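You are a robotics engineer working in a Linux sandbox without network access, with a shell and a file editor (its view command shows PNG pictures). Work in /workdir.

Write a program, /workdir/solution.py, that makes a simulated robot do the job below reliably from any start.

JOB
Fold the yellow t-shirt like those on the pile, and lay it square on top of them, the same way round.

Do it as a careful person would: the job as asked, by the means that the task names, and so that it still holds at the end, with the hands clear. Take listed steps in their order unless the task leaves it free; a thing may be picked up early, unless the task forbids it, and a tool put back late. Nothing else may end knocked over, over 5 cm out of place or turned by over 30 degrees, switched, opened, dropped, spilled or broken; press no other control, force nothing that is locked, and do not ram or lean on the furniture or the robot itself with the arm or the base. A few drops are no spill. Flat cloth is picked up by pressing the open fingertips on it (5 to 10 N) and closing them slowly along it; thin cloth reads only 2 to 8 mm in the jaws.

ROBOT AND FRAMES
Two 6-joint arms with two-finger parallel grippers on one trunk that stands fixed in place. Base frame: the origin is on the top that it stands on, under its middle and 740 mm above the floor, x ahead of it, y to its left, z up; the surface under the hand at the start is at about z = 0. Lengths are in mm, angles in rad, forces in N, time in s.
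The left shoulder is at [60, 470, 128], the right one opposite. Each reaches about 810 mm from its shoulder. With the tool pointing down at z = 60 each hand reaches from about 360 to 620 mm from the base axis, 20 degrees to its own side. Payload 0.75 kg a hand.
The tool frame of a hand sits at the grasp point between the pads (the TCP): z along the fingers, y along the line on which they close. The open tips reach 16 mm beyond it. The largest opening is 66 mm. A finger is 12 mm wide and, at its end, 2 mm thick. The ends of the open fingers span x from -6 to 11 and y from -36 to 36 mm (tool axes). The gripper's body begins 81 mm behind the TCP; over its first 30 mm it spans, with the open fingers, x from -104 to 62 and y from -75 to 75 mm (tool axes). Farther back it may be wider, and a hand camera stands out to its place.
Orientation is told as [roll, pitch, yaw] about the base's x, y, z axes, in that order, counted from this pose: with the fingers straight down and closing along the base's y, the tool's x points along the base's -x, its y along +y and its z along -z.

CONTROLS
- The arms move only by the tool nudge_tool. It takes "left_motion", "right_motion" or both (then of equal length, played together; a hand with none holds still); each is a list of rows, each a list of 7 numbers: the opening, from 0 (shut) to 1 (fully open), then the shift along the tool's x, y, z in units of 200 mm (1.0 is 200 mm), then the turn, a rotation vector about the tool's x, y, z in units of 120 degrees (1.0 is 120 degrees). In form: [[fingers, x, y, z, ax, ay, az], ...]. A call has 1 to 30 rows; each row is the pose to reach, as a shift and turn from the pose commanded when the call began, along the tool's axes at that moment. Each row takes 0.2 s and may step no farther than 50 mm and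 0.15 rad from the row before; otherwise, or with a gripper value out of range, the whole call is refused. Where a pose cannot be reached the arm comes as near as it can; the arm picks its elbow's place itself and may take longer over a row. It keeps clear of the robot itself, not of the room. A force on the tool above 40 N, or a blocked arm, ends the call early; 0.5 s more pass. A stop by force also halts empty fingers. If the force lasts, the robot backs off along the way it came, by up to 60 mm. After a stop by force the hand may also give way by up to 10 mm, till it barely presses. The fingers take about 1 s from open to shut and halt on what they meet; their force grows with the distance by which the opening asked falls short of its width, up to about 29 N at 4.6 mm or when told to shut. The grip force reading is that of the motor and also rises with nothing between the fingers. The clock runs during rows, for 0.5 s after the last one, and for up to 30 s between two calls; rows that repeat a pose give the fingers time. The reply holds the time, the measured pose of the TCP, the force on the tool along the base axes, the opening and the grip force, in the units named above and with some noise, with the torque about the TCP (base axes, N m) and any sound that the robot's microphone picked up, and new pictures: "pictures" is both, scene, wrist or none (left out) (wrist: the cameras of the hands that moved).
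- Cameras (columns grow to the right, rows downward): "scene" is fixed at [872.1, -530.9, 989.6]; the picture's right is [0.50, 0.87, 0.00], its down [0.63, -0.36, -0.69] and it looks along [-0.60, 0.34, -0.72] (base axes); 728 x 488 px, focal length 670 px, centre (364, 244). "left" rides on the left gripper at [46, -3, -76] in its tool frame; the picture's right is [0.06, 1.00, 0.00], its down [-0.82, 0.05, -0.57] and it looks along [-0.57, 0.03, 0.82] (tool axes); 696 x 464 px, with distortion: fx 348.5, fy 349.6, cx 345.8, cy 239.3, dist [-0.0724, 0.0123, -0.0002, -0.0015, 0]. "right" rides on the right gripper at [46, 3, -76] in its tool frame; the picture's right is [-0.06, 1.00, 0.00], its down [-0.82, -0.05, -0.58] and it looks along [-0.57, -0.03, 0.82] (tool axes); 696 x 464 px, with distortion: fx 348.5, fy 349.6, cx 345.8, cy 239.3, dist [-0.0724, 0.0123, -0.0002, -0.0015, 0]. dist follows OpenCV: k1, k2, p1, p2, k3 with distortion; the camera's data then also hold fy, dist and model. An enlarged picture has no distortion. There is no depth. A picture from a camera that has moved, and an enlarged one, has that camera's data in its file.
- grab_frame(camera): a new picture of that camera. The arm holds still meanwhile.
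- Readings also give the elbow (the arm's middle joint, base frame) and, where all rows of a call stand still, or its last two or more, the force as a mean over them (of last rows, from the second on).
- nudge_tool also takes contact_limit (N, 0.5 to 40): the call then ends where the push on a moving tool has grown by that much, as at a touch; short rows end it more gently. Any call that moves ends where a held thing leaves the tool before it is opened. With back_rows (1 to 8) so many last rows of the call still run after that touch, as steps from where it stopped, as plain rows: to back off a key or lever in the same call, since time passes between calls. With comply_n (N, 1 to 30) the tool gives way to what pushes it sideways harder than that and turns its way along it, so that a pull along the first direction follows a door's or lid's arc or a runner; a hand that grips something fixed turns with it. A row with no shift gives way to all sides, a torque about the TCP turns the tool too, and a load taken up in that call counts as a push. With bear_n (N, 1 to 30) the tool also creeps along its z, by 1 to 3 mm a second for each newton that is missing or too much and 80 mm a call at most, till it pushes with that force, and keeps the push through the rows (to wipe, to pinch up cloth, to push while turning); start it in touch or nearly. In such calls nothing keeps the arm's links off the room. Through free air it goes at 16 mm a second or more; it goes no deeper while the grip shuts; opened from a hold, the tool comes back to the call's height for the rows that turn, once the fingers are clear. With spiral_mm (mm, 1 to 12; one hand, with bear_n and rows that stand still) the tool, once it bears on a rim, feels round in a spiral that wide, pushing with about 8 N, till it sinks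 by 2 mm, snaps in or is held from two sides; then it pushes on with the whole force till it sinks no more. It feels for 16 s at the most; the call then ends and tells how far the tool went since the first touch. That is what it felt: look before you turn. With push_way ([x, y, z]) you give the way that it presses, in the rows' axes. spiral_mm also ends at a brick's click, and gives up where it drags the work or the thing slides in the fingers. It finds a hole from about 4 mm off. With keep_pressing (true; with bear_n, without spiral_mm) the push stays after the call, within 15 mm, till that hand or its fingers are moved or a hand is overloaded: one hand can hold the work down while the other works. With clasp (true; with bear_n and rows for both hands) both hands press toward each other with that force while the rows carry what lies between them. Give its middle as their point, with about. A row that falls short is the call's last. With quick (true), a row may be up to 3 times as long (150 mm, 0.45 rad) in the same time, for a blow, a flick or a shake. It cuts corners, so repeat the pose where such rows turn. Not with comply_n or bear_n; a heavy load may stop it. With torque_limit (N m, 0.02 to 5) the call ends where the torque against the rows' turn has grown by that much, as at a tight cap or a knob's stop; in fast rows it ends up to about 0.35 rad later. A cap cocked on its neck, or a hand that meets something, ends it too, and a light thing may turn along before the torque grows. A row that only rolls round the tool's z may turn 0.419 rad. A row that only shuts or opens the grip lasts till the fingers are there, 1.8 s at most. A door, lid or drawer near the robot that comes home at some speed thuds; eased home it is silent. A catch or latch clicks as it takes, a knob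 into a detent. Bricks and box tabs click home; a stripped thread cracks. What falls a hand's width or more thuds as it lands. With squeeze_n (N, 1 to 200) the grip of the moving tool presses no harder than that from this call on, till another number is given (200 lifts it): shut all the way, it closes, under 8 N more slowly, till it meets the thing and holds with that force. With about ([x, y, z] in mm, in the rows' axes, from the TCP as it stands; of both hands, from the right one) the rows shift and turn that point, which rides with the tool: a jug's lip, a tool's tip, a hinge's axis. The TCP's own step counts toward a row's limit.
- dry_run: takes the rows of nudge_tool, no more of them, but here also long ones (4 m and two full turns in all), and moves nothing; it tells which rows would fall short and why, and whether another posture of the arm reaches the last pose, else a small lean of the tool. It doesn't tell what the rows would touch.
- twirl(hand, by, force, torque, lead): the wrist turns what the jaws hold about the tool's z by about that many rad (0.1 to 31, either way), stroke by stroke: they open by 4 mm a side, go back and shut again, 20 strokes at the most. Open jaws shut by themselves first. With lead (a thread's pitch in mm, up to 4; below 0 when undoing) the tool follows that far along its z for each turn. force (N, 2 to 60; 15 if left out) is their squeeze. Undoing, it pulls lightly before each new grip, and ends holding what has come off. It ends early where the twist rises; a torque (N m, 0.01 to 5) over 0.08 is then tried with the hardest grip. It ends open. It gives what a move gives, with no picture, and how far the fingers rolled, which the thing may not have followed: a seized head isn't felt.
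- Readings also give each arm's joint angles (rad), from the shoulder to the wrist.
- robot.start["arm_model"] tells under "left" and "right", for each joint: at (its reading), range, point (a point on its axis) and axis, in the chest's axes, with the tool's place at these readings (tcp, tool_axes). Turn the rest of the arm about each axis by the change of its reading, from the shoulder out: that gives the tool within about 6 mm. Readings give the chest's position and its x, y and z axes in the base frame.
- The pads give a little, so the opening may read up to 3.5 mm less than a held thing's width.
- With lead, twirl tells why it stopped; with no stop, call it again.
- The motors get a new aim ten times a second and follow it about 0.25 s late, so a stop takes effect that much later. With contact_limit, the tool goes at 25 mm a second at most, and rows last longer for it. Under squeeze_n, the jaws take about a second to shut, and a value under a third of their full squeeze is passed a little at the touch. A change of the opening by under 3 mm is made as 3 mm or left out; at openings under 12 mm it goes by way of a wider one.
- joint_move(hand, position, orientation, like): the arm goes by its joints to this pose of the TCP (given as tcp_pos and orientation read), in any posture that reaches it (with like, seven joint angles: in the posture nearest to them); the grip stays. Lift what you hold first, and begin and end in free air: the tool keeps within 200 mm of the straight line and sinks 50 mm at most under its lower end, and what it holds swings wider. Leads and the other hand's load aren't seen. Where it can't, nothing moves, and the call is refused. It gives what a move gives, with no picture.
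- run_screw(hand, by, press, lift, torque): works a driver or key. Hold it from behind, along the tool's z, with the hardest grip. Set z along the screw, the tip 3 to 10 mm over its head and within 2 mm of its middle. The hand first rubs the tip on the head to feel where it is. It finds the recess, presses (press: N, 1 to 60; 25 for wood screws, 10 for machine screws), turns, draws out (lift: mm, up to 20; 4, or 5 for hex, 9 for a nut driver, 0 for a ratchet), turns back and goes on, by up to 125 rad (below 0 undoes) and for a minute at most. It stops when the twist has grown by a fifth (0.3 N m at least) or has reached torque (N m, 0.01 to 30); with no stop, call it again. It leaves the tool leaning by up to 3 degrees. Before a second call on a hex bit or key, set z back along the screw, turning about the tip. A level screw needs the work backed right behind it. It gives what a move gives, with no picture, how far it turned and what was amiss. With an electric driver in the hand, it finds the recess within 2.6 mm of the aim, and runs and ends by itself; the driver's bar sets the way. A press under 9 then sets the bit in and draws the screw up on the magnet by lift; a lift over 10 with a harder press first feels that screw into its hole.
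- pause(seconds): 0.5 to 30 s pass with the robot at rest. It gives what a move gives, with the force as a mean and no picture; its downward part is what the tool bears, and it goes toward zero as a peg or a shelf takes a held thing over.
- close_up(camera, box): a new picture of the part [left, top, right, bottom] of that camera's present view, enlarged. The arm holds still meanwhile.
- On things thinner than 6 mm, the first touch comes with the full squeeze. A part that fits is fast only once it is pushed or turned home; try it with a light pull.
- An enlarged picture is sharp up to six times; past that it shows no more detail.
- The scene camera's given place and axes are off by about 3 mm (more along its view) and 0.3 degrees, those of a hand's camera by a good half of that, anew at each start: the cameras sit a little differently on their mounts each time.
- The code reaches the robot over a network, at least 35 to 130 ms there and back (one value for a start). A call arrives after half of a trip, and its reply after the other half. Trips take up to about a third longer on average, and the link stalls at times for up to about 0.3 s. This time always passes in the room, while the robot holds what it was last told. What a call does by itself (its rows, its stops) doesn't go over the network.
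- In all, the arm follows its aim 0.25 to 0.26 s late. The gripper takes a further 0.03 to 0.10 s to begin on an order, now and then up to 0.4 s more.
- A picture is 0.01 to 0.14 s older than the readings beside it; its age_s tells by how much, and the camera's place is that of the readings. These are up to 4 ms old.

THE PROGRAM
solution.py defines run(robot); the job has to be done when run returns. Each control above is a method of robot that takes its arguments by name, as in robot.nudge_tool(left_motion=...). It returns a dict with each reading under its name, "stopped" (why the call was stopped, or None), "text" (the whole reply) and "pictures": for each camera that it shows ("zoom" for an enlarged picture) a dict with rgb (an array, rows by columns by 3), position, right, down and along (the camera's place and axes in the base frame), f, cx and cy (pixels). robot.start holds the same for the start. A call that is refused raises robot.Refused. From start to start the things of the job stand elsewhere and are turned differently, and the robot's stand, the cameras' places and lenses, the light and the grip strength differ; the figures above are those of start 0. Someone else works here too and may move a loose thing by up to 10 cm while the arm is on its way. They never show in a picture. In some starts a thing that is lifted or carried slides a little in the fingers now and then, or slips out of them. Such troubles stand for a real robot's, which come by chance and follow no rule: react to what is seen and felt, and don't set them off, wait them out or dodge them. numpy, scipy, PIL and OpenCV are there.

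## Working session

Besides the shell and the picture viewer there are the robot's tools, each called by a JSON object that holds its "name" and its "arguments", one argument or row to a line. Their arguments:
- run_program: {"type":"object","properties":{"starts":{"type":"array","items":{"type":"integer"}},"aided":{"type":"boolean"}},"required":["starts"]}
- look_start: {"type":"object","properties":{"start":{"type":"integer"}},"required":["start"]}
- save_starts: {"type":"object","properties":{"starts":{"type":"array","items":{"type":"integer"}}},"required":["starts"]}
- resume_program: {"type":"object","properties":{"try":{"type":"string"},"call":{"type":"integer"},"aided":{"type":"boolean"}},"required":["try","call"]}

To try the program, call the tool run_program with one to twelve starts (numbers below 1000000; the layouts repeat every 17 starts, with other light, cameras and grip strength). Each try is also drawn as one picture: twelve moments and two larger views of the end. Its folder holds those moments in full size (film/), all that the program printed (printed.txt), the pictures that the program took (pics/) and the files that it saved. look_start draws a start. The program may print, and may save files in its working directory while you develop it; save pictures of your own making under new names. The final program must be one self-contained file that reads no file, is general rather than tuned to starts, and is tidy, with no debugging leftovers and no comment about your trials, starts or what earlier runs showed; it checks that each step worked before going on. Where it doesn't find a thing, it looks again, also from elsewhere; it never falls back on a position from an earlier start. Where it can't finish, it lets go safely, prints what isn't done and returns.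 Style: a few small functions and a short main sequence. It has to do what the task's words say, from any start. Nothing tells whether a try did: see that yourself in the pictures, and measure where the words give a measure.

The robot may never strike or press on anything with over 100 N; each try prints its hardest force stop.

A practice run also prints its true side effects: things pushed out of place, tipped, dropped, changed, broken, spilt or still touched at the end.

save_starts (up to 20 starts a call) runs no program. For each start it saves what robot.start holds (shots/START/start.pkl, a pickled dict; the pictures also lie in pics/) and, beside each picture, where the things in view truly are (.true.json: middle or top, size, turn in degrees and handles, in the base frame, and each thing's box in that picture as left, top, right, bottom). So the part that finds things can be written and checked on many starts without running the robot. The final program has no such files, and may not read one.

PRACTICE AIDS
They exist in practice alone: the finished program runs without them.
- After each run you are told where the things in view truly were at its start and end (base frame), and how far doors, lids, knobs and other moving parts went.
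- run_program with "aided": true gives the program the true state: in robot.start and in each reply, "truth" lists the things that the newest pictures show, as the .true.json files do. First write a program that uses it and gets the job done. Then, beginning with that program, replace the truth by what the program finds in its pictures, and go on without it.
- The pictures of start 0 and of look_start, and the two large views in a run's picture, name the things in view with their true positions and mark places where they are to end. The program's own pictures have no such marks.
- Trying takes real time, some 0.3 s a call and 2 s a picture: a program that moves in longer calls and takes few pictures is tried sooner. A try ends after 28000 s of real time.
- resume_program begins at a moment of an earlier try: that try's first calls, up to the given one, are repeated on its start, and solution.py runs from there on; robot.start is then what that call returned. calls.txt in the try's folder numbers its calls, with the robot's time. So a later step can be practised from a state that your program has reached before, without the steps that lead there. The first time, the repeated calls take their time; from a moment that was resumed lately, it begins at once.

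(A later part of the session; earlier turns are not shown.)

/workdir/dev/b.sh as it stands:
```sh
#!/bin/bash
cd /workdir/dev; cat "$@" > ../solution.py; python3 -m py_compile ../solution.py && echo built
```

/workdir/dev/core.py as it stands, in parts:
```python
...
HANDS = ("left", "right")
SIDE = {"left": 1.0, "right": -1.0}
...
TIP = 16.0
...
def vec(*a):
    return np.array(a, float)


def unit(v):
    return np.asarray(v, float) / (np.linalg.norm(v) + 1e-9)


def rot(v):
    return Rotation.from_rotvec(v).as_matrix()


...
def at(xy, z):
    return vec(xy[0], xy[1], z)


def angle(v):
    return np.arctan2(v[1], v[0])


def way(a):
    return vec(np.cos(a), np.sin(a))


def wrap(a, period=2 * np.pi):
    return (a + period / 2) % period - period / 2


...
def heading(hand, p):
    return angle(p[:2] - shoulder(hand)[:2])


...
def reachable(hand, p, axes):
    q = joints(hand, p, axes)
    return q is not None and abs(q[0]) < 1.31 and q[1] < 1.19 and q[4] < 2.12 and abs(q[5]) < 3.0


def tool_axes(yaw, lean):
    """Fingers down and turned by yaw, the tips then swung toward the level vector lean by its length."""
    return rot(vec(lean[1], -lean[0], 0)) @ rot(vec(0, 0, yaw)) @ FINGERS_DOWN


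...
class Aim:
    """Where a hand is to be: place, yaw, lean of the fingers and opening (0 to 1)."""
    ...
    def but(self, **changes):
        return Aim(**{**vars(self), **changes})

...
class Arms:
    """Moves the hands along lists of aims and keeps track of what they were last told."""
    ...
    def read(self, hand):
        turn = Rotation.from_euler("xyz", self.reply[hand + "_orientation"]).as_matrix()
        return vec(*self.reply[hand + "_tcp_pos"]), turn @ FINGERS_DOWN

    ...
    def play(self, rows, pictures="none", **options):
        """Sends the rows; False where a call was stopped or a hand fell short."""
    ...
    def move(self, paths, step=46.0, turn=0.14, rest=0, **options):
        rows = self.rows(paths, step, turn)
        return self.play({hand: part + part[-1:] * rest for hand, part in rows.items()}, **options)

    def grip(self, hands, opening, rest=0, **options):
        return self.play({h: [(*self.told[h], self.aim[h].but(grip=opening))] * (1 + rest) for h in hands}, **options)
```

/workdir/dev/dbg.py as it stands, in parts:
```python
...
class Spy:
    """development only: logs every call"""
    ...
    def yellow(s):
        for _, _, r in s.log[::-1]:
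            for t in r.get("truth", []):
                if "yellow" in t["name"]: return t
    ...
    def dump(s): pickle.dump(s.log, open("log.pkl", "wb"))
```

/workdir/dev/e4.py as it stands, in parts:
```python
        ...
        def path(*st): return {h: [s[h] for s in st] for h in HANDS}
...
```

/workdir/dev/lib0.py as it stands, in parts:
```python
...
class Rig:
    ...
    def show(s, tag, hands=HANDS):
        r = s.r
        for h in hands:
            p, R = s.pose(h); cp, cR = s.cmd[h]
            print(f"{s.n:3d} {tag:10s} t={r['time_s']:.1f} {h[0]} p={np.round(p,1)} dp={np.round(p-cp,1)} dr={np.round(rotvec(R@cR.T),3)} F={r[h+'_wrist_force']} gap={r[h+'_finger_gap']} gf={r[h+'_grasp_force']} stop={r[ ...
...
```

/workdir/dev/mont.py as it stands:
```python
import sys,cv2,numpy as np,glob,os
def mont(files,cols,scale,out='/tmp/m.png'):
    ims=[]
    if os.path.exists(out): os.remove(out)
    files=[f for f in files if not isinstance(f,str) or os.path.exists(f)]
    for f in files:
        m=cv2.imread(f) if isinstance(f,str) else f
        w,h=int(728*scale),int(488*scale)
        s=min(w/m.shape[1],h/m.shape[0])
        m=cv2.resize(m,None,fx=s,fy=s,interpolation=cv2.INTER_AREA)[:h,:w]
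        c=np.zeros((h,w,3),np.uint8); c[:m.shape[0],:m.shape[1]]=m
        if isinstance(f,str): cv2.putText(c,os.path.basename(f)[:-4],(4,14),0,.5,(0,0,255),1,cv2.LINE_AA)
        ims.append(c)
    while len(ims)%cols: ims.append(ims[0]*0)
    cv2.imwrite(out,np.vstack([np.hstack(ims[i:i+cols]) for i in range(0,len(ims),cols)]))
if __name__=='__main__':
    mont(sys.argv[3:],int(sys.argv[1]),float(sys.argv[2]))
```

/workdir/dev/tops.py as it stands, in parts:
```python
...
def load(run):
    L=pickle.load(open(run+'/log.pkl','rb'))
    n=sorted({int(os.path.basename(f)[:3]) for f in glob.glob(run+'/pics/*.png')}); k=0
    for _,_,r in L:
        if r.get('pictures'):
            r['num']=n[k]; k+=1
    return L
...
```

View /tmp/m.png

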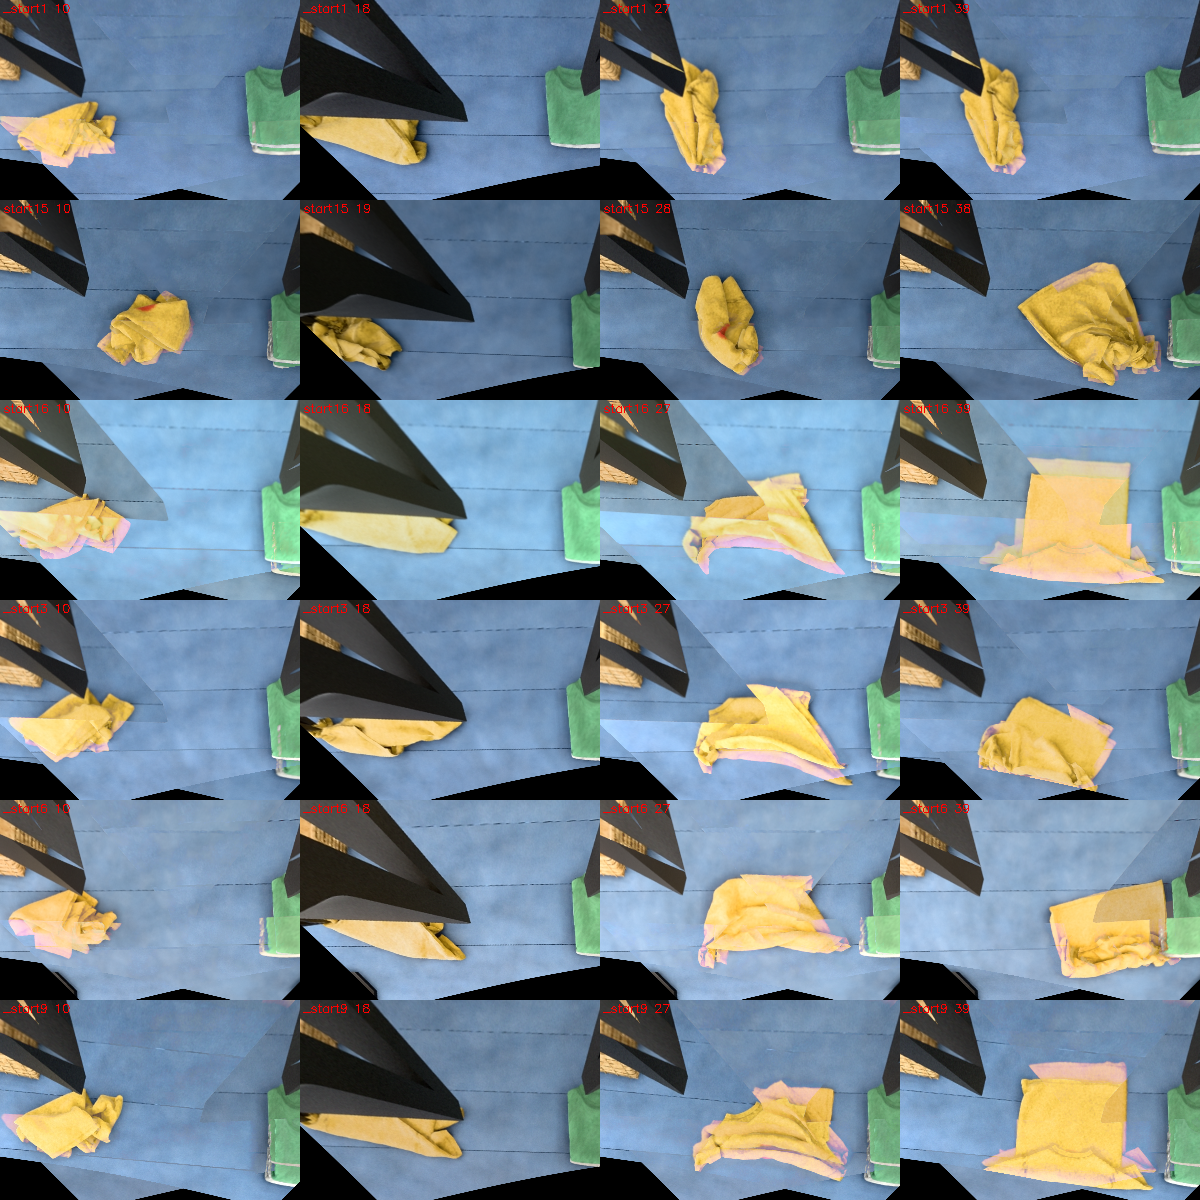

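```bash
rm -f /tmp/m.png; cd /workdir/runs; python3 /workdir/dev/mont.py 2 0.9 006_start9/pics/046_{scene,left}.png 006_start9/pics/042_scene.png 006_start9/pics/032_scene.png  006_start16/pics/04[5-6]_right.png 006_start9/pics/026_right.png; grep -A1 -E "^(6|7|15|16|17|35|36|39) " 006_start9/log.txt | grep Y;  grep -A1 -E "^(6|7|15|16|17|35|36|39) " 006_start16/log.txt | grep Y
```

```text
      Y [[337, -45, 556], [375, -100, 494], [423, -10, 350], [263, -25, 475], [333, -10, 393]] open 0.11 top 669
      Y [[331, -43, 558], [365, -94, 492], [408, 1, 349], [254, -15, 477], [323, 5, 395]] open 0.11 top 672
      Y [[328, 29, 117], [316, 79, 285], [328, 11, 647], [270, 3, 157], [346, -56, 397]] open 0.09 top 652
      Y [[322, 55, 122], [328, 102, 292], [319, 19, 652], [268, 21, 160], [344, -40, 400]] open 0.09 top 656
      Y [[363, 63, 2], [308, 272, 1], [316, 461, 27], [218, 71, 6], [333, 292, 29]] open 0.36 top 46
      Y [[411, -115, 168], [395, 188, 176], [395, 275, 478], [407, -225, 485], [431, 22, 409]] open 0.15 top 502
      Y [[403, -115, 171], [394, 189, 176], [393, 278, 478], [404, -222, 490], [427, 23, 410]] open 0.14 top 506
      Y [[500, -118, 2], [476, 198, 12], [198, 275, 1], [194, -209, 15], [274, 32, 6]] open 0.73 top 23
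      Y [[326, -69, 489], [374, -90, 398], [394, 6, 286], [300, 20, 448], [319, -38, 372]] open 0.11 top 637
      Y [[318, -54, 494], [370, -74, 403], [388, 27, 292], [303, 30, 451], [315, -28, 378]] open 0.11 top 642
      Y [[361, 39, 115], [352, 75, 279], [327, 8, 641], [312, -33, 150], [388, -62, 397]] open 0.1 top 642
      Y [[365, 53, 124], [361, 87, 293], [329, 10, 651], [306, -17, 159], [391, -51, 404]] open 0.09 top 652
      Y [[333, 63, 2], [296, 279, 1], [317, 457, 31], [295, 65, 11], [387, 308, 23]] open 0.38 top 43
      Y [[402, -149, 171], [387, 157, 165], [401, 279, 469], [405, -223, 486], [449, 25, 411]] open 0.18 top 497
      Y [[399, -149, 181], [389, 157, 172], [405, 281, 473], [400, -223, 494], [446, 24, 419]] open 0.17 top 505
      Y [[489, -152, 2], [491, 158, 4], [210, 272, 5], [185, -217, 15], [273, 27, 6]] open 0.75 top 24
```

View /tmp/m.png

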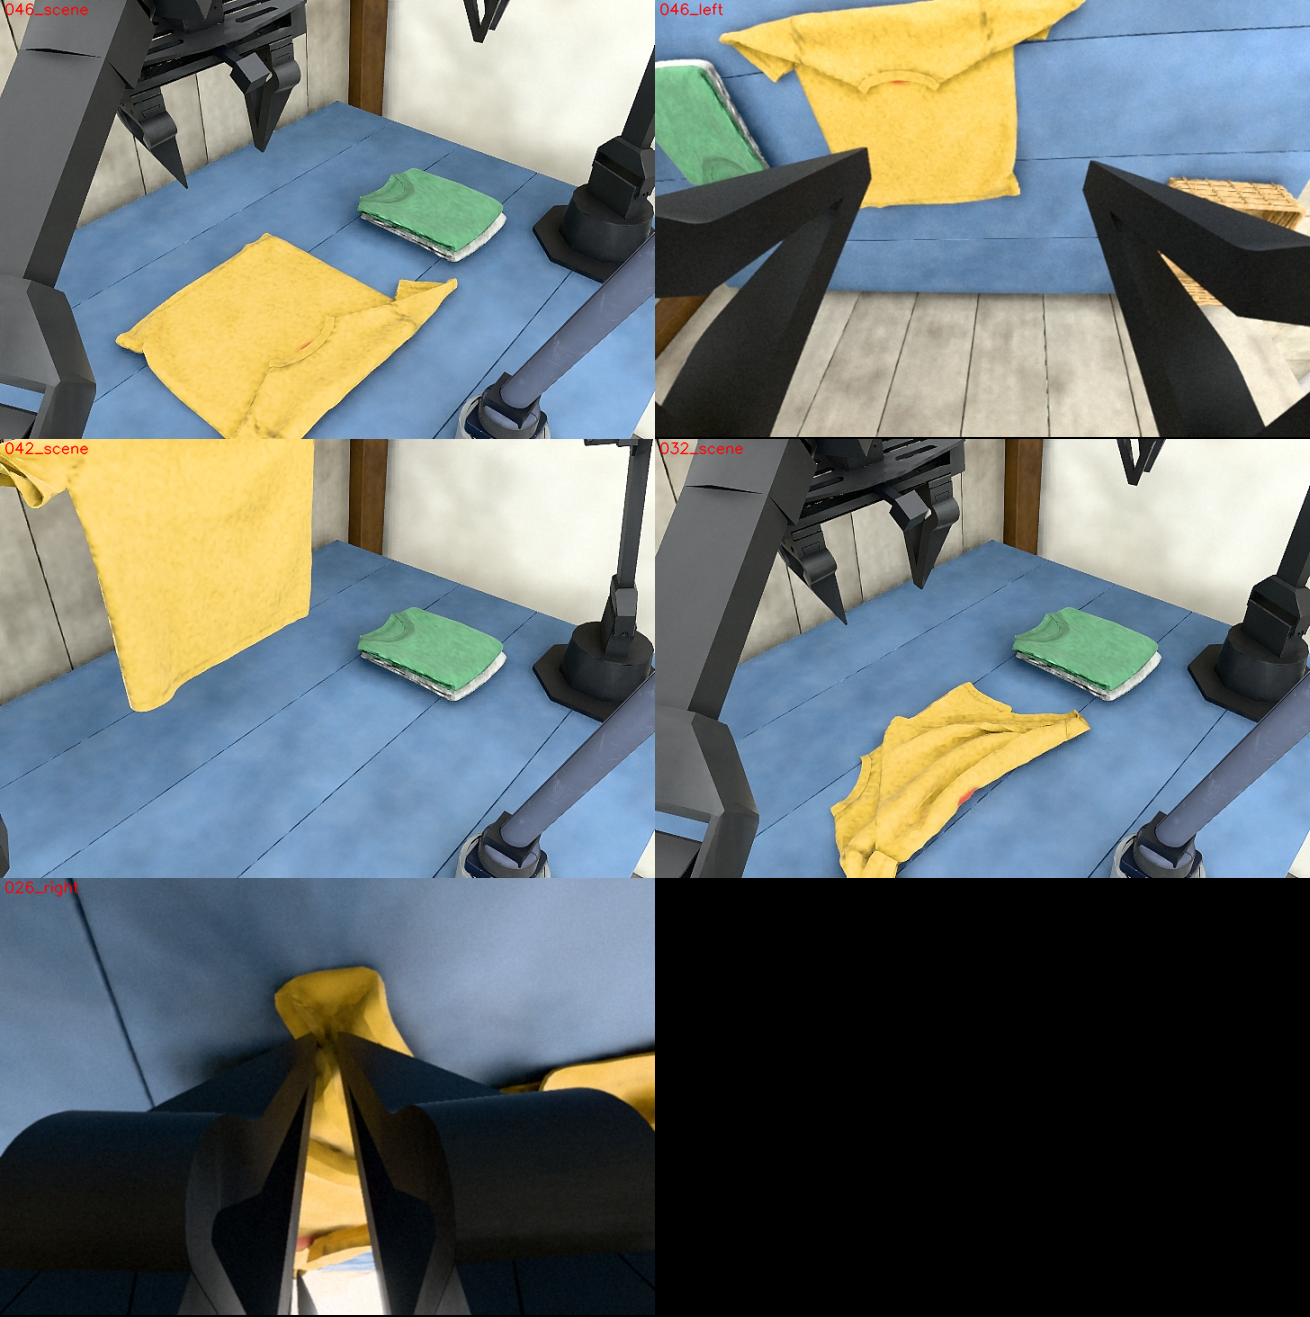

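```bash
cd /workdir
tail -3 runs/006_start9/calls.txt; cd dev; cat > common.py <<'EOF'
def look_aim(h): return Aim(vec(200, 200 * SIDE[h], 410), -0.25 * SIDE[h], grip=1.0)
def look(A, hands=HANDS):
    A.move({h: [A.aim[h].but(p=at(A.aim[h].p, max(A.aim[h].p[2], 110))), look_aim(h)] for h in hands}, rest=1, pictures="both")
def pinch_aim(h, p, close_dir, opening):
    yaw = heading(h, p) + wrap(angle(close_dir) - np.pi / 2 - heading(h, p), np.pi)
    for t in np.arange(0, 1.0, 0.05):
        a = Aim(at(p, TIP), yaw, t * way(yaw), opening)
        if all(reachable(h, at(p, z), tool_axes(a.yaw, a.lean)) for z in (10, 60)): return a
    return a
def pinch(A, aims, slow=False):
    A.move({h: [a.but(p=at(a.p, 110)), a.but(p=at(a.p, 45))] for h, a in aims.items()}, pictures="wrist")
    for h in aims: A.told[h] = (A.read(h)[0] - vec(0, 0, 3), A.told[h][1])
    A.move({h: [a.but(p=at(a.p, 20))] for h, a in aims.items()})
    A.play({h: [(*A.told[h], A.aim[h])] * 3 for h in aims}, bear_n=7)
    if slow: A.grip(aims, 0.0, rest=1, bear_n=7, pictures="wrist")
    else: A.play({h: [(*A.told[h], A.aim[h].but(grip=g)) for g in (*np.linspace(A.aim[h].grip, .22, 5)[1:], 0, 0)] for h in aims}, pictures="wrist")
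    for h in aims:
        A.told[h] = (A.read(h)[0] - vec(0, 0, 6), A.told[h][1]); A.aim[h] = A.aim[h].but(p=A.told[h][0])
def up(A, h, z): return A.aim[h].but(p=at(A.aim[h].p, z))
def shape(S):
    y = S.yellow(); K = np.array(y["own_corners"])[:, :2]
    hem, sl = K[:2][np.argsort(-K[:2, 1])], K[2:][np.argsort(-K[2:, 1])]
    across = unit(hem[0] - hem[1]); neck = vec(*y["neck"])[:2]
    along = vec(across[1], -across[0]); along *= np.sign(along @ (neck - hem.mean(0)))
    return dict(zip(HANDS, hem)), dict(zip(HANDS, sl)), neck, across, along
EOF
cat > e5.py <<'EOF'
def run(robot):
    S = Spy(robot); A = Arms(S)
    try:
        hem, sl, neck, across, along = shape(S)
        pinch(A, {h: pinch_aim(h, hem[h] + 14 * along - 16 * SIDE[h] * across, along, 0.6) for h in HANDS})
        w = np.linalg.norm(A.read("left")[0] - A.read("right")[0])
        def both(h, x, z): return Aim(vec(x, 40 + SIDE[h] * w / 2, z), -1.57 * SIDE[h], way(-1.57 * SIDE[h]) * 0.15)
        A.move({h: [up(A, h, 80), both(h, 400, 300), both(h, 450, 480), both(h, 630, 470)] for h in HANDS}, pictures="both")
        A.move({h: [both(h, 600, 410), both(h, 290, 90), both(h, 215, 26)] for h in HANDS}, step=35, pictures="scene")
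        A.grip(HANDS, 0.6); look(A)
        A.move({h: [Aim(vec(300, 130 * SIDE[h] + 40, 380), -0.25 * SIDE[h], grip=1.0)] for h in HANDS}, rest=1, pictures="both")
    finally: S.dump()
EOF
./b.sh core.py dbg.py common.py e5.py
```

```text
37 112.1 s nudge_tool
38 114.2 s nudge_tool
39 117.7 s nudge_tool
built
```

{"name": "resume_program", "arguments": {
  "try": "006_start9",
  "call": 39,
  "aided": true
}}

```text
start 9: the program ran to its end; ended at 146 s after 9 calls; force stops 0; side effects: none; picture: runs/007_start9/film.png
truly, at the start (base frame, mm): yellow t-shirt middle [260.0, 65.0, 22.0], its own corners (two of the hem, then the upper outer ends) [[217.0, 30.0, 3.0], [263.0, 72.0, 2.0], [308.0, 14.0, 1.0], [189.0, 166.0, 2.0]], the middle of its top edge [296.0, 111.0, 2.0], 22% lying open; folded green t-shirt middle [321.0, -335.0, 31.0], turned -89.0 degrees; folded white t-shirt middle [320.0, -343.0, 10.0], turned -91.0 degrees
truly, at the end (base frame, mm): yellow t-shirt middle [415.0, 44.0, 6.0], its own corners (two of the hem, then the upper outer ends) [[227.0, -123.0, 6.0], [225.0, 188.0, 15.0], [508.0, 265.0, 18.0], [533.0, -184.0, 8.0]], the middle of its top edge [607.0, 54.0, 7.0], 87% lying open; folded green t-shirt middle [321.0, -335.0, 31.0], turned -89.0 degrees; folded white t-shirt middle [320.0, -343.0, 10.0], turned -91.0 degrees
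```

```bash
ls /workdir/runs
```

```text
002_start9
003_start13
004_start0
004_start13
004_start14
004_start9
005_start13
006_start1
006_start15
006_start16
006_start3
006_start6
006_start9
007_start9
```

```bash
rm -f /tmp/m.png; cd /workdir/runs; cat 007_start9/log.txt | cut -c1-200; cat 007_start9/calls.txt | tail -4; ls 007_start9/pics | grep png | tr '\n' ' '; cd 007_start9/pics; python3 /workdir/dev/mont.py 2 0.9 $(ls *_scene.png | tail -1) $(ls *_left.png | tail -1) $(ls *_right.png | tail -1) $(ls *_left.png | head -3 | tail -1)
```

```text
0 start t=117.7 w=0
      Y [[500, -118, 2], [476, 198, 12], [198, 275, 1], [194, -209, 15], [274, 32, 6]] open 0.73 top 23
1 nudge t=120.8 w=4 | l12 [463, 175, 50] F[1, 0, 1] g41.1/0 | r12 [484, -102, 50] F[0, 1, 3] g40.8/0 pictures=wrist
      Y [[500, -118, 2], [476, 198, 12], [198, 275, 1], [194, -209, 15], [274, 32, 6]] open 0.73 top 23
2 nudge t=121.8 w=7 | l1 [466, 182, 23] F[1, -1, 3] g41.1/0 | r1 [485, -101, 23] F[0, 0, 3] g40.8/0
      Y [[500, -118, 2], [476, 200, 12], [198, 275, 1], [194, -209, 15], [274, 32, 6]] open 0.73 top 23
3 nudge t=123.1 w=14 | l3 [467, 181, 20] F[0, 0, 10] g41.1/0 | r3 [485, -100, 18] F[1, 2, 8] g41.1/1 bear_n=7
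      Y [[500, -117, 2], [476, 199, 12], [198, 275, 1], [194, -209, 15], [274, 32, 6]] open 0.73 top 23
4 nudge t=130.8 w=55 | l6 [468, 179, 19] F[-2, 0, 9] g2.4/33 | r6 [484, -98, 18] F[-2, -1, 9] g4.2/9 pictures=wrist
      Y [[490, -116, 3], [468, 187, 8], [208, 273, 1], [207, -209, 14], [288, 33, 6]] open 0.71 top 23
5 nudge t=135.1 w=85 | l18 [626, 186, 465] F[-3, 1, -1] g2.4/32 | r18 [631, -104, 462] F[-9, -5, -5] g3.6/8 pictures=both
      Y [[652, -109, 452], [635, 187, 460], [710, 199, 133], [719, -66, 136], [681, 42, 60]] open 0.18 top 484
6 nudge t=139.8 w=115 | l20 [216, 181, 26] F[2, -3, 0] g2.4/33 | r20 [216, -101, 25] F[1, 4, 0] g3.6/7 pictures=scene
      Y [[219, -118, 8], [216, 185, 12], [509, 264, 19], [533, -184, 8], [608, 54, 7]] open 0.86 top 35
7 nudge t=141.3 w=125 | l1 [216, 181, 25] F[1, -1, 0] g39.3/0 | r1 [216, -102, 23] F[2, 2, 0] g39.6/0
      Y [[236, -123, 7], [228, 188, 15], [508, 265, 18], [533, -184, 8], [607, 54, 7]] open 0.86 top 34
8 nudge t=144.6 w=135 | l13 [196, 204, 405] F[0, 3, -5] g64.2/0 | r13 [199, -198, 407] F[0, 1, -3] g66.0/0 pictures=both
      Y [[227, -123, 6], [225, 188, 15], [508, 265, 18], [533, -184, 8], [607, 54, 7]] open 0.87 top 34
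9 nudge t=146.4 w=139 | l5 [298, 172, 381] F[-7, 7, -8] g64.2/0 | r5 [299, -92, 383] F[2, 3, 4] g66.0/0 pictures=both
      Y [[227, -123, 6], [225, 188, 15], [508, 265, 18], [533, -184, 8], [607, 54, 7]] open 0.87 top 34
45 139.8 s nudge_tool
46 141.3 s nudge_tool
47 144.6 s nudge_tool
48 146.4 s nudge_tool
056_left.png 056_right.png 056_scene.png 057_left.png 057_right.png 060_left.png 060_right.png 062_left.png 062_right.png 062_scene.png 063_scene.png 065_left.png 065_right.png 065_scene.png 066_left.png 066_right.png 066_scene.png 
```

View /tmp/m.png

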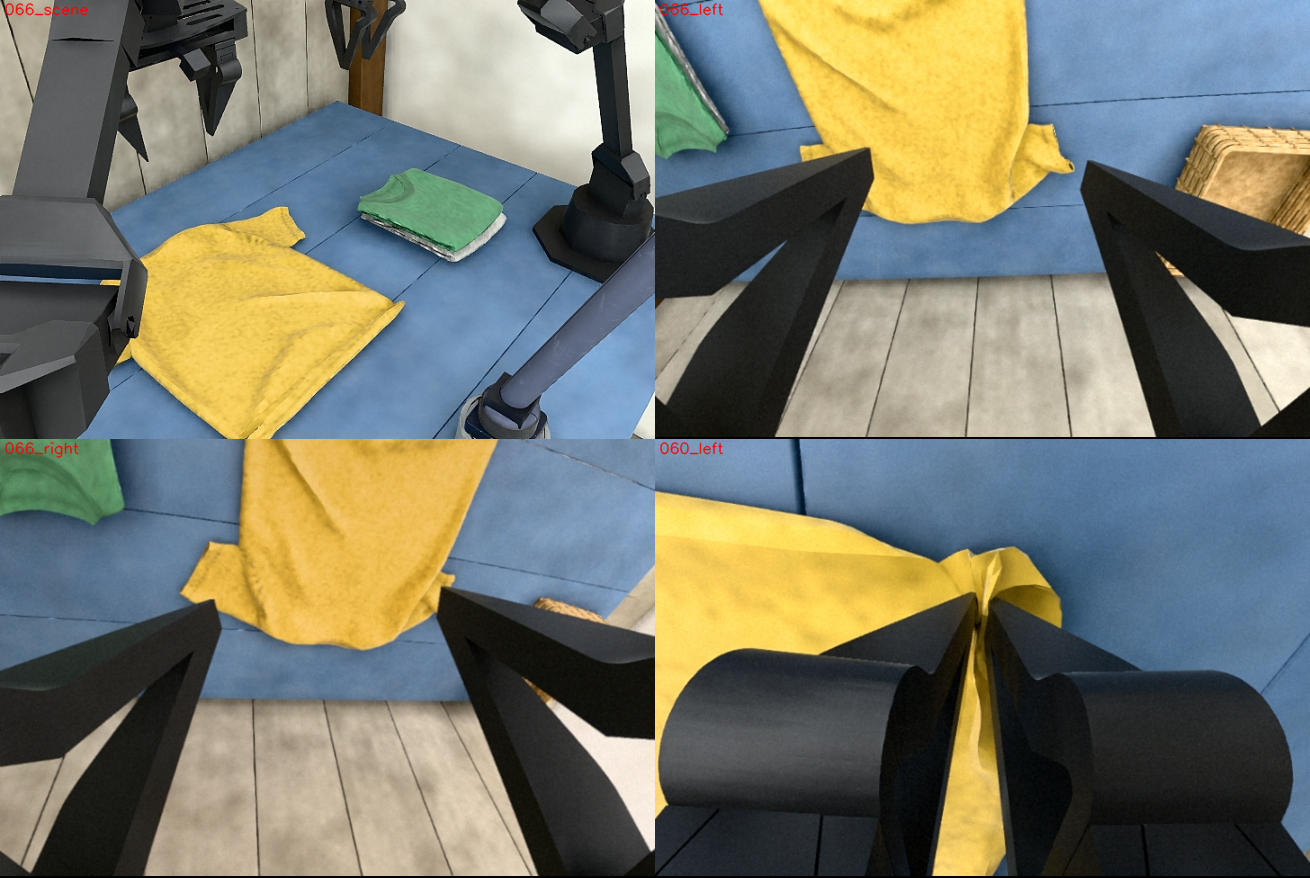

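```bash
rm -f /tmp/m.png; cd /workdir/dev; cat > vision.py <<'EOF'

CELL = 2.0
GRID = np.stack(np.meshgrid(np.arange(40, 800, CELL), np.arange(-700, 660, CELL), indexing="ij"), -1)
YELLOW, RED, GREEN, TABLE, DARK = 1, 2, 3, 4, 5


def disc(radius):
    return cv2.getStructuringElement(cv2.MORPH_ELLIPSE, (2 * int(radius) + 1,) * 2)


def colours(rgb):
    """A colour class for each pixel (0: none of them)."""
    hue, sat, val = cv2.split(cv2.cvtColor(cv2.GaussianBlur(rgb, (0, 0), 0.7), cv2.COLOR_RGB2HSV))
    kind = np.zeros(hue.shape, np.uint8)
    kind[(hue > 90) & (hue < 125) & (sat > 35)] = TABLE
    kind[(hue > 48) & (hue < 86) & (sat > 55)] = GREEN
    kind[(hue > 13) & (hue < 35) & (sat > 85)] = YELLOW
    kind[((hue < 12) | (hue > 170)) & (sat > 110) & (val > 90)] = RED
    kind[val < 50] = DARK
    return kind


class View:
    """A picture with its camera."""

    def __init__(self, picture):
        self.rgb = np.ascontiguousarray(picture["rgb"], np.uint8)
        self.place = np.array(picture["position"], float)
        self.axes = np.array([picture["right"], picture["down"], picture["along"]], float).T
        self.lens = np.array([[picture["f"], 0, picture["cx"]], [0, picture.get("fy", picture["f"]), picture["cy"]], [0, 0, 1]])
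        self.dist = np.array(picture.get("dist", np.zeros(5)), float)
        self.kind = colours(self.rgb)
        self.slip = np.eye(3)

    def rays(self, pixels):
        flat = cv2.undistortPoints(np.asarray(pixels, float).reshape(-1, 1, 2), self.lens, self.dist)[:, 0]
        return np.c_[flat, np.ones(len(flat))] @ self.axes.T

    def ground(self, pixels, z=0.0):
        return land(self.place, self.rays(pixels), z)

    def pixels(self, points):
        d = (points - self.place) @ self.axes
        depth = np.maximum(d[..., 2], 1)
        x, y = d[..., 0] / depth, d[..., 1] / depth
        k1, k2, p1, p2, k3 = self.dist
        r2 = x * x + y * y
        s = 1 + r2 * (k1 + r2 * (k2 + r2 * k3))
        u = self.lens[0, 0] * (x * s + 2 * p1 * x * y + p2 * (r2 + 2 * x * x)) + self.lens[0, 2]
        v = self.lens[1, 1] * (y * s + 2 * p2 * x * y + p1 * (r2 + 2 * y * y)) + self.lens[1, 2]
        return np.where(r2 < 2.5, u, -9).astype(np.float32), v.astype(np.float32)

    def plan(self, image, z, grid=GRID, how=cv2.INTER_NEAREST):
        """The image as seen from straight above, all of it taken to lie at height z."""
        return cv2.remap(image, *self.pixels(np.dstack([grid, np.full(grid.shape[:2], z)])), how)

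    def seam_pixels(self):
        top = cv2.erode(cv2.morphologyEx((self.kind == TABLE).astype(np.uint8), cv2.MORPH_CLOSE, disc(2)), disc(5))
        grey = cv2.GaussianBlur(self.rgb[..., 2].astype(np.float32), (0, 0), 0.7)
        dip = cv2.morphologyEx(grey, cv2.MORPH_BLACKHAT, disc(3)) / (cv2.blur(grey, (15, 15)) + 1)
        rows, columns = np.nonzero((dip > 0.09) & (top > 0))
        return np.c_[columns, rows][::1 + len(rows) // 1500].astype(float)


def land(place, rays, z=0.0):
    return place[:2] + rays[:, :2] * ((z - place[2]) / np.minimum(rays[:, 2], -1e-3))[:, None]


def off_seam(points, seams):
    turn, first, pitch = seams
    return wrap(points @ way(turn) - first, pitch)


def find_seams(view):
    """Direction, offset and spacing of the joints between the table's boards, or None."""
    pixels = view.seam_pixels()
    if len(pixels) < 60:
        return None
    points = view.ground(pixels)
    points = points[np.linalg.norm(points - (350, 0), axis=1) < 700]
    turn = max(np.arange(-np.pi / 2, np.pi / 2, 0.004), key=lambda a: np.sum(np.histogram(points @ way(a), np.arange(-1100, 1100, 4))[0] ** 2))
    count, edges = np.histogram(points @ way(turn), np.arange(-1100, 1100, 2))
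    count = ndimage.uniform_filter1d(count * 3.0, 3)
    lines = edges[:-1][(count == ndimage.maximum_filter1d(count, 31)) & (count > 20)] + 1
    gaps = np.diff(lines)[np.diff(lines) > 60]
    if not len(gaps):
        return None
    return optimize.least_squares(lambda s: off_seam(points, s), [turn, lines[0], gaps.min()], loss="cauchy", f_scale=1.5, x_scale=[0.01, 3, 1]).x


def level(view, seams):
    """Turns a hand camera's pose till the joints between the boards lie where they are known to."""
    pixels = view.seam_pixels()
    if seams is None or len(pixels) < 60:
        return False
    rays = view.rays(pixels)
    rays = rays[rays[:, 2] < -0.45 * np.linalg.norm(rays, axis=1)]

    def misfit(x):
        turned = rays @ rot(x[:3]).T
        return off_seam(land(view.place + x[3:], turned), seams) * turned[:, 2] ** 2 / np.sum(turned ** 2, axis=1)

    def cost(x, scale):
        return np.r_[np.tanh(misfit(x) / scale) * np.sqrt(300 / max(len(rays), 1)), x[:3] / 0.06, x[3:] / 4]

    steps = np.arange(-0.12, 0.121, 0.02)
    x = min((vec(0, b, c, 0, 0, 0) for b in steps for c in steps), key=lambda x: np.sum(cost(x, 10) ** 2))
    for scale in (10, 4, 1.5):
        x = optimize.least_squares(cost, x, args=(scale,), x_scale=[0.01] * 3 + [3] * 3, max_nfev=15).x
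    near = np.abs(misfit(x)) < 2
    view.fit = (x, near.mean(), near.sum())
    if near.sum() < 60 or near.mean() < 0.5:
        return False
    view.slip = rot(x[:3])
    view.axes, view.place = view.slip @ view.axes, view.place + x[3:]
    return True
EOF
cat > t1.py <<'EOF'
exec(open('/workdir/dev/core.py').read()); exec(open('/workdir/dev/vision.py').read())
import pickle,time
np.set_printoptions(precision=1,suppress=True,linewidth=200)
for s in range(17):
    d=pickle.load(open(f'/workdir/shots/{s}/start.pkl','rb'))
    t=time.time(); se=find_seams(View(d['pictures']['scene'])); t1=time.time()
    o=f"{s} "+("None" if se is None else f"{np.degrees(se[0]):.2f} {(se[1]-240+87)%se[2]+240-87:.1f} {se[2]:.1f}")
    for c in HANDS:
        v=View(d['pictures'][c]); ok=level(v,se)
        if hasattr(v,'fit'): o+=f" | {ok} {np.degrees(v.fit[0][:3])} {v.fit[0][3:]} {v.fit[1]:.2f} {v.fit[2]}"
    print(o,f"{t1-t:.2f} {time.time()-t1:.2f}")
EOF
python3 t1.py
```

```text
0 0.28 243.7 175.5 | True [-3.3  1.6  1.9] [1.4 0.  1.1] 1.00 1258 | True [-2.2  0.8  2. ] [ 2.9  0.  -4.2] 1.00 955 0.04 0.07
1 -0.13 290.9 176.3 | True [ 2.3 -3.4 -3.3] [-1.6  0.   0.2] 1.00 1429 | False [0. 0. 0.] [-0.  0. -0.] 0.50 525 0.03 0.06
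2 0.05 238.2 174.1 | True [-1.7  1.5  0.8] [-5.6 -0.   0.6] 1.00 1331 | True [ 2.9  3.2 -1. ] [-2.2 -0.  -3.6] 1.00 1073 0.03 0.07
3 0.28 243.3 177.4 | True [ 1.9 -2.8  0.9] [ 1.9  0.  -1.8] 1.00 980 | True [ 1.3  1.4 -0.9] [1.  0.  4.4] 1.00 1233 0.03 0.06
4 -0.16 239.6 175.6 | True [ 1.1 -3.7 -3. ] [-3.7  0.   0.8] 1.00 1219 | True [-0.2 -2.4  0.2] [-5.2  0.   0.2] 1.00 1246 0.03 0.07
5 0.14 234.4 173.6 | True [-1.3 -1.3 -1.8] [-8.2 -0.  -3.6] 1.00 932 | True [-1.7  2.1  1.4] [-1.4 -0.  -1.1] 1.00 772 0.03 0.06
6 -0.00 239.4 173.7 | True [-2.5  0.6 -0.6] [-6.1  0.   1.7] 1.00 1061 | True [ 3.1  2.6 -2.3] [-3.5 -0.  -0.8] 1.00 1415 0.03 0.07
7 0.02 239.3 176.7 | True [ 4.8 -3.8 -1.6] [ 0.7  0.  -1.4] 1.00 1365 | True [-2.  -0.7 -4. ] [-6.2 -0.   1.3] 1.00 890 0.03 0.07
8 18.09 172.5 168.8 | True [-7.3 -7.9 15. ] [ 6.8  2.2 -8.1] 0.69 729 | True [ 0.6  1.3 13.1] [-8.5 -2.8 -8. ] 1.00 1001 0.09 0.08
9 -0.12 225.1 189.7 | True [ 3.3 -3.2  5.4] [-11.3   0.    9. ] 0.90 1151 | True [-0.   0.4  1.4] [-16.6   0.   21.5] 0.99 1091 0.03 0.09
10 -0.19 239.2 174.6 | True [-3.7 -0.1  1.5] [-5.   0.  -0.4] 1.00 1246 | True [ 1.4  0.4 -0.4] [-2.   0.  -0.9] 1.00 958 0.03 0.06
11 0.44 290.7 176.1 | True [-2.1  2.3 -0.5] [-1.3 -0.   2.2] 1.00 1225 | True [ 1.5  1.1 -2. ] [0.5 0.  2.6] 1.00 1055 0.03 0.07
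12 0.17 297.9 174.7 | True [0. 0. 0.] [-0. -0. -0.] 0.84 952 | True [-0.2 -2.1 -0.7] [ 5.   0.  -6.5] 1.00 1109 0.03 0.06
13 -0.28 234.9 175.6 | True [-2.9 -0.8  0.9] [-3.3  0.   1.7] 1.00 1469 | True [ 0.8  2.1 -2.3] [-5.4  0.   2.6] 1.00 784 0.03 0.06
14 -0.26 242.5 177.5 | True [-3.3 -1.7  5.7] [-2.   0.   0.1] 1.00 752 | True [-3.6  0.1 -3. ] [-3.8  0.   1.5] 1.00 882 0.03 0.06
15 -0.23 239.1 178.0 | True [-1.4  1.2  1.4] [-1.1  0.   3.1] 0.99 972 | True [ 0.6 -1.9  2.5] [-6.7  0.   0.9] 1.00 806 0.03 0.06
16 -0.17 242.9 176.8 | True [ 0.9 -2.2  1. ] [ 0.8 -0.  -1.4] 1.00 867 | True [-0.8  1.   0.4] [ 0.6 -0.  -1.8] 1.00 1063 0.03 0.06
```

```bash
rm -f /tmp/m.png; cd /workdir/dev; python3 - <<'EOF'
s=open('vision.py').read()
i=s.index("def off_seam"); s=s[:i]+'''def find_seams(view):
    """Offset and spacing of the joints between the table's boards, which run along y; None if none show."""
    pixels = view.seam_pixels()
    if len(pixels) < 60:
        return None
    x = view.ground(pixels)[:, 0]
    x = x[(x > 0) & (x < 700)]
    found = []
    for pitch in np.arange(100, 300, 0.5):
        count = np.bincount((x % pitch / pitch * 100).astype(int), minlength=100)
        count = ndimage.gaussian_filter1d(count * 1.0, 300 / pitch, mode="wrap") / pitch
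        found.append((count.max(), (count.argmax() + 0.5) * pitch / 100, pitch))
    return vec(*max(found)[1:])


def seam_rays(view):
    pixels = view.seam_pixels()
    if not len(pixels):
        return np.zeros((0, 3))
    rays = view.rays(pixels)
    rays /= np.linalg.norm(rays, axis=1)[:, None]
    return rays[rays[:, 2] < -0.45]


def seam_misfit(view, rays, fix, seams):
    turned = rays @ rot(fix[:3]).T
    return wrap(land(view.place + fix[3:], turned)[:, 0] - seams[0], seams[1]) * turned[:, 2] ** 2


def level(views, seams, loose=False):
    """Corrects hand cameras' poses till the seams lie where they belong; with loose, refines the seams too."""
    seen = [(v, r) for v, r in ((v, seam_rays(v)) for v in views) if len(r) > 60]
    if seams is None or not seen:
        return seams
    spread = vec(0.06, 0.06, 0.06, 4, 4, 4)
    slack = vec(6, 2.5) if loose else vec(1e-3, 1e-3)

    def lines(x):
        pitch = seams[1] + slack[1] * x[-1]
        return vec(seams[0] + slack[0] * x[-2] - round((400 - seams[0]) / seams[1]) * (pitch - seams[1]), pitch)

    def cost(x, scale):
        fits = [np.tanh(seam_misfit(v, r, fix * spread, lines(x)) / scale) * np.sqrt(600 / len(r))
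                for (v, r), fix in zip(seen, x[:-2].reshape(-1, 6))]
        return np.concatenate(fits + [x])

    steps = np.arange(-2.1, 2.2, 0.3) + 0.01
    x = np.concatenate([min((vec(0, b, c, 0, 0, 0) for b in steps for c in steps),
                            key=lambda f: np.sum(np.tanh(seam_misfit(v, r, f * spread, seams) / 10) ** 2) * 100 / len(r) + f @ f)
                        for v, r in seen] + [np.zeros(2)])
    for scale in (10, 4, 1.5):
        x = optimize.least_squares(cost, x, args=(scale,), max_nfev=15).x
    for (view, rays), fix in zip(seen, x[:-2].reshape(-1, 6) * spread):
        view.fit = (fix, np.mean(np.abs(seam_misfit(view, rays, fix, lines(x))) < 2))
        if view.fit[1] > 0.6:
            view.slip = rot(fix[:3])
            view.axes, view.place = view.slip @ view.axes, view.place + fix[3:]
    return lines(x)
'''
open('vision.py','w').write(s)
EOF
cat > off.py <<'EOF'
exec(open('/workdir/dev/core.py').read()); exec(open('/workdir/dev/vision.py').read())
import pickle,time,glob,os,sys
np.set_printoptions(precision=1,suppress=True,linewidth=200)
def load(run):
    run='/workdir/runs/'+run if not run.startswith('/') else run
    L=pickle.load(open(run+'/log.pkl','rb'))
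    n=sorted({int(os.path.basename(f)[:3]) for f in glob.glob(run+'/pics/*.png')}); k=0
    for _,_,r in L:
        if r.get('pictures'):
            for c,p in r['pictures'].items(): p['file']=f"{run}/pics/{n[k]:03d}_{c}.png"
            k+=1
    return L
def pic(L,i,c):
    p=dict(L[i][2]['pictures'][c]); p['rgb']=cv2.imread(p['file'])[...,::-1].copy(); return p
def seams_of(run):
    s=int(run.split('start')[-1])%17; d=pickle.load(open(f'/workdir/shots/{s}/start.pkl','rb'))
    se=find_seams(View(d['pictures']['scene'])); return level([View(d['pictures'][c]) for c in HANDS],se,True)
def grid(x0,x1,y0,y1,res): return np.stack(np.meshgrid(np.arange(x1,x0,-res),np.arange(y1,y0,-res),indexing='ij'),-1)
def mosaic(views,G,z=4):
    acc=np.zeros((*G.shape[:2],3)); w=np.zeros(G.shape[:2])
    for v in views:
        ok=cv2.erode(((v.kind!=DARK)&(v.kind!=0)).astype(np.uint8)|cv2.morphologyEx(((v.kind!=DARK)&(v.kind!=0)).astype(np.uint8),cv2.MORPH_CLOSE,disc(3)),disc(2))
        k=v.plan(ok,z,G)*(np.linalg.norm(np.dstack([G,0*G[...,0]])-v.place,axis=2)/500)**-8+1e-9*v.plan(ok*0+1,z,G)
        acc+=v.plan(v.rgb,z,G,cv2.INTER_LINEAR)*k[...,None]; w+=k
    return (acc/np.maximum(w,1e-12)[...,None])[...,::-1].astype(np.uint8).copy()
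def truth(L,i):
    for _,_,r in L[i::-1]:
        for t in r.get('truth',[]):
            if 'yellow' in t['name']: return t
def mark(m,G,p,col=(0,0,255),r=3):
    res=G[0,0,0]-G[1,0,0]; cv2.circle(m,(int(round((G[0,0,1]-p[1])/res)),int(round((G[0,0,0]-p[0])/res))),r,col,1,cv2.LINE_AA)
def topview(run,i,G,cams=HANDS,L=None):
    L=L or load(run); vs=[View(pic(L,i,c)) for c in cams if c in L[i][2]['pictures']]; level(vs,seams_of(run))
    m=mosaic(vs,G); t=truth(L,i)
    if t:
        for p in t['own_corners']+[t['neck']]: mark(m,G,p)
    cv2.putText(m,f"{run} {i}",(3,12),0,.4,(0,0,255),1,cv2.LINE_AA); return m
EOF
python3 - <<'EOF'
exec(open('/workdir/dev/off.py').read())
for s in range(17):
    d=pickle.load(open(f'/workdir/shots/{s}/start.pkl','rb'))
    se=find_seams(View(d['pictures']['scene'])); vs=[View(d['pictures'][c]) for c in HANDS]; s2=level(vs,se,True)
    f=lambda a:f"{(a[0]-240+87)%a[1]+240-87:.1f} {a[1]:.1f}"
    print(s,f(se),'>',f(s2),*[f"| {np.degrees(v.fit[0][:3])} {v.fit[0][3:]} {v.fit[1]:.2f}" for v in vs])
G=grid(150,720,-300,340,1.0)
cv2.imwrite('/tmp/m.png',np.hstack([topview('006_start9',39,G),topview('007_start9',8,G)]))
EOF
```

```text
0 244.1 175.0 > 242.2 174.2 | [-3.3  1.7  1.6] [ 0.3 -0.  -0.9] 1.00 | [-2.1  1.3  1.7] [ 0.9 -0.  -4.3] 1.00
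1 291.3 176.0 > 291.6 174.5 | [ 2.2 -3.3 -3.3] [-1.1  0.  -2.4] 1.00 | [-0.5  0.6  0.1] [ 1.6  0.  -1.4] 1.00
2 238.2 174.5 > 242.2 173.7 | [-1.7  1.4  0.7] [-2.2  0.  -0.6] 1.00 | [ 2.9  3.1 -1.1] [ 0.8 -0.  -5. ] 1.00
3 242.3 177.5 > 241.6 175.0 | [ 2.  -2.4  0.6] [ 1.4  0.  -3.3] 1.00 | [ 1.3  1.6 -1.2] [0.  0.  0.6] 1.00
4 240.2 176.0 > 244.4 174.5 | [ 1.1 -3.9 -2.8] [-0.5 -0.  -2.4] 1.00 | [-0.2 -2.6  0.4] [-0.7 -0.  -2.6] 1.00
5 234.0 174.0 > 240.2 174.1 | [-1.3 -1.5 -2. ] [-3.4  0.  -3.9] 1.00 | [-1.7  1.4  1.3] [ 0.7  0.  -4.2] 1.00
6 239.2 174.0 > 244.7 173.0 | [-2.5  0.1 -0.6] [-2.8 -0.  -2. ] 1.00 | [ 3.1  2.3 -2.2] [ 0.8  0.  -3.9] 1.00
7 239.2 176.5 > 242.4 175.2 | [ 4.9 -3.8 -1.6] [ 2.9  0.  -4.5] 1.00 | [-2.  -0.7 -4.1] [-3.7 -0.  -1.5] 1.00
8 296.6 176.0 > 296.8 174.9 | [-1.2 -1.   1.4] [ 0.5 -0.  -1.8] 1.00 | [ 1.2  0.1 -5. ] [-0.1 -0.  -2.5] 1.00
9 239.6 175.5 > 241.4 175.8 | [-0.  -2.9  4.1] [-2.4  0.  -3. ] 1.00 | [0.1 0.5 1.5] [ 1.5 -0.  -4.1] 1.00
10 239.2 174.0 > 242.4 173.3 | [-3.7 -0.1  1.7] [-2.2  0.  -2.9] 1.00 | [ 1.4  0.3 -0.2] [ 1.1 -0.  -3.9] 1.00
11 290.5 175.5 > 290.6 173.5 | [-2.1  2.4 -1. ] [-0.1 -0.  -1.5] 1.00 | [ 1.5  1.3 -2.4] [ 0.9 -0.  -1.8] 1.00
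12 297.5 174.5 > 293.9 175.9 | [-1.2  0.4 -0.3] [ 1.1 -0.  -4.3] 1.00 | [-0.2 -2.1 -0.8] [-0.1 -0.  -3.8] 1.00
13 235.4 175.0 > 241.0 173.5 | [-2.9 -0.9  1.2] [-1.4 -0.  -2. ] 1.00 | [ 0.9  1.7 -2. ] [-0.5 -0.  -3.5] 1.00
14 243.0 178.0 > 247.8 176.5 | [-7.9 -1.8  5. ] [-1.4  0.  -2.2] 1.00 | [-3.6 -0.5 -2.7] [-0.1 -0.  -3.4] 1.00
15 239.4 178.0 > 243.2 175.3 | [-1.6  1.4  1.6] [ 2.3  0.  -0.4] 0.99 | [ 0.6 -1.8  2.8] [-2.8  0.  -2.5] 1.00
16 243.4 177.0 > 242.7 176.7 | [ 1.  -2.3  1.2] [-0. -0. -2.] 1.00 | [-0.8  0.8  0.5] [ 0.5  0.  -3.2] 1.00
```

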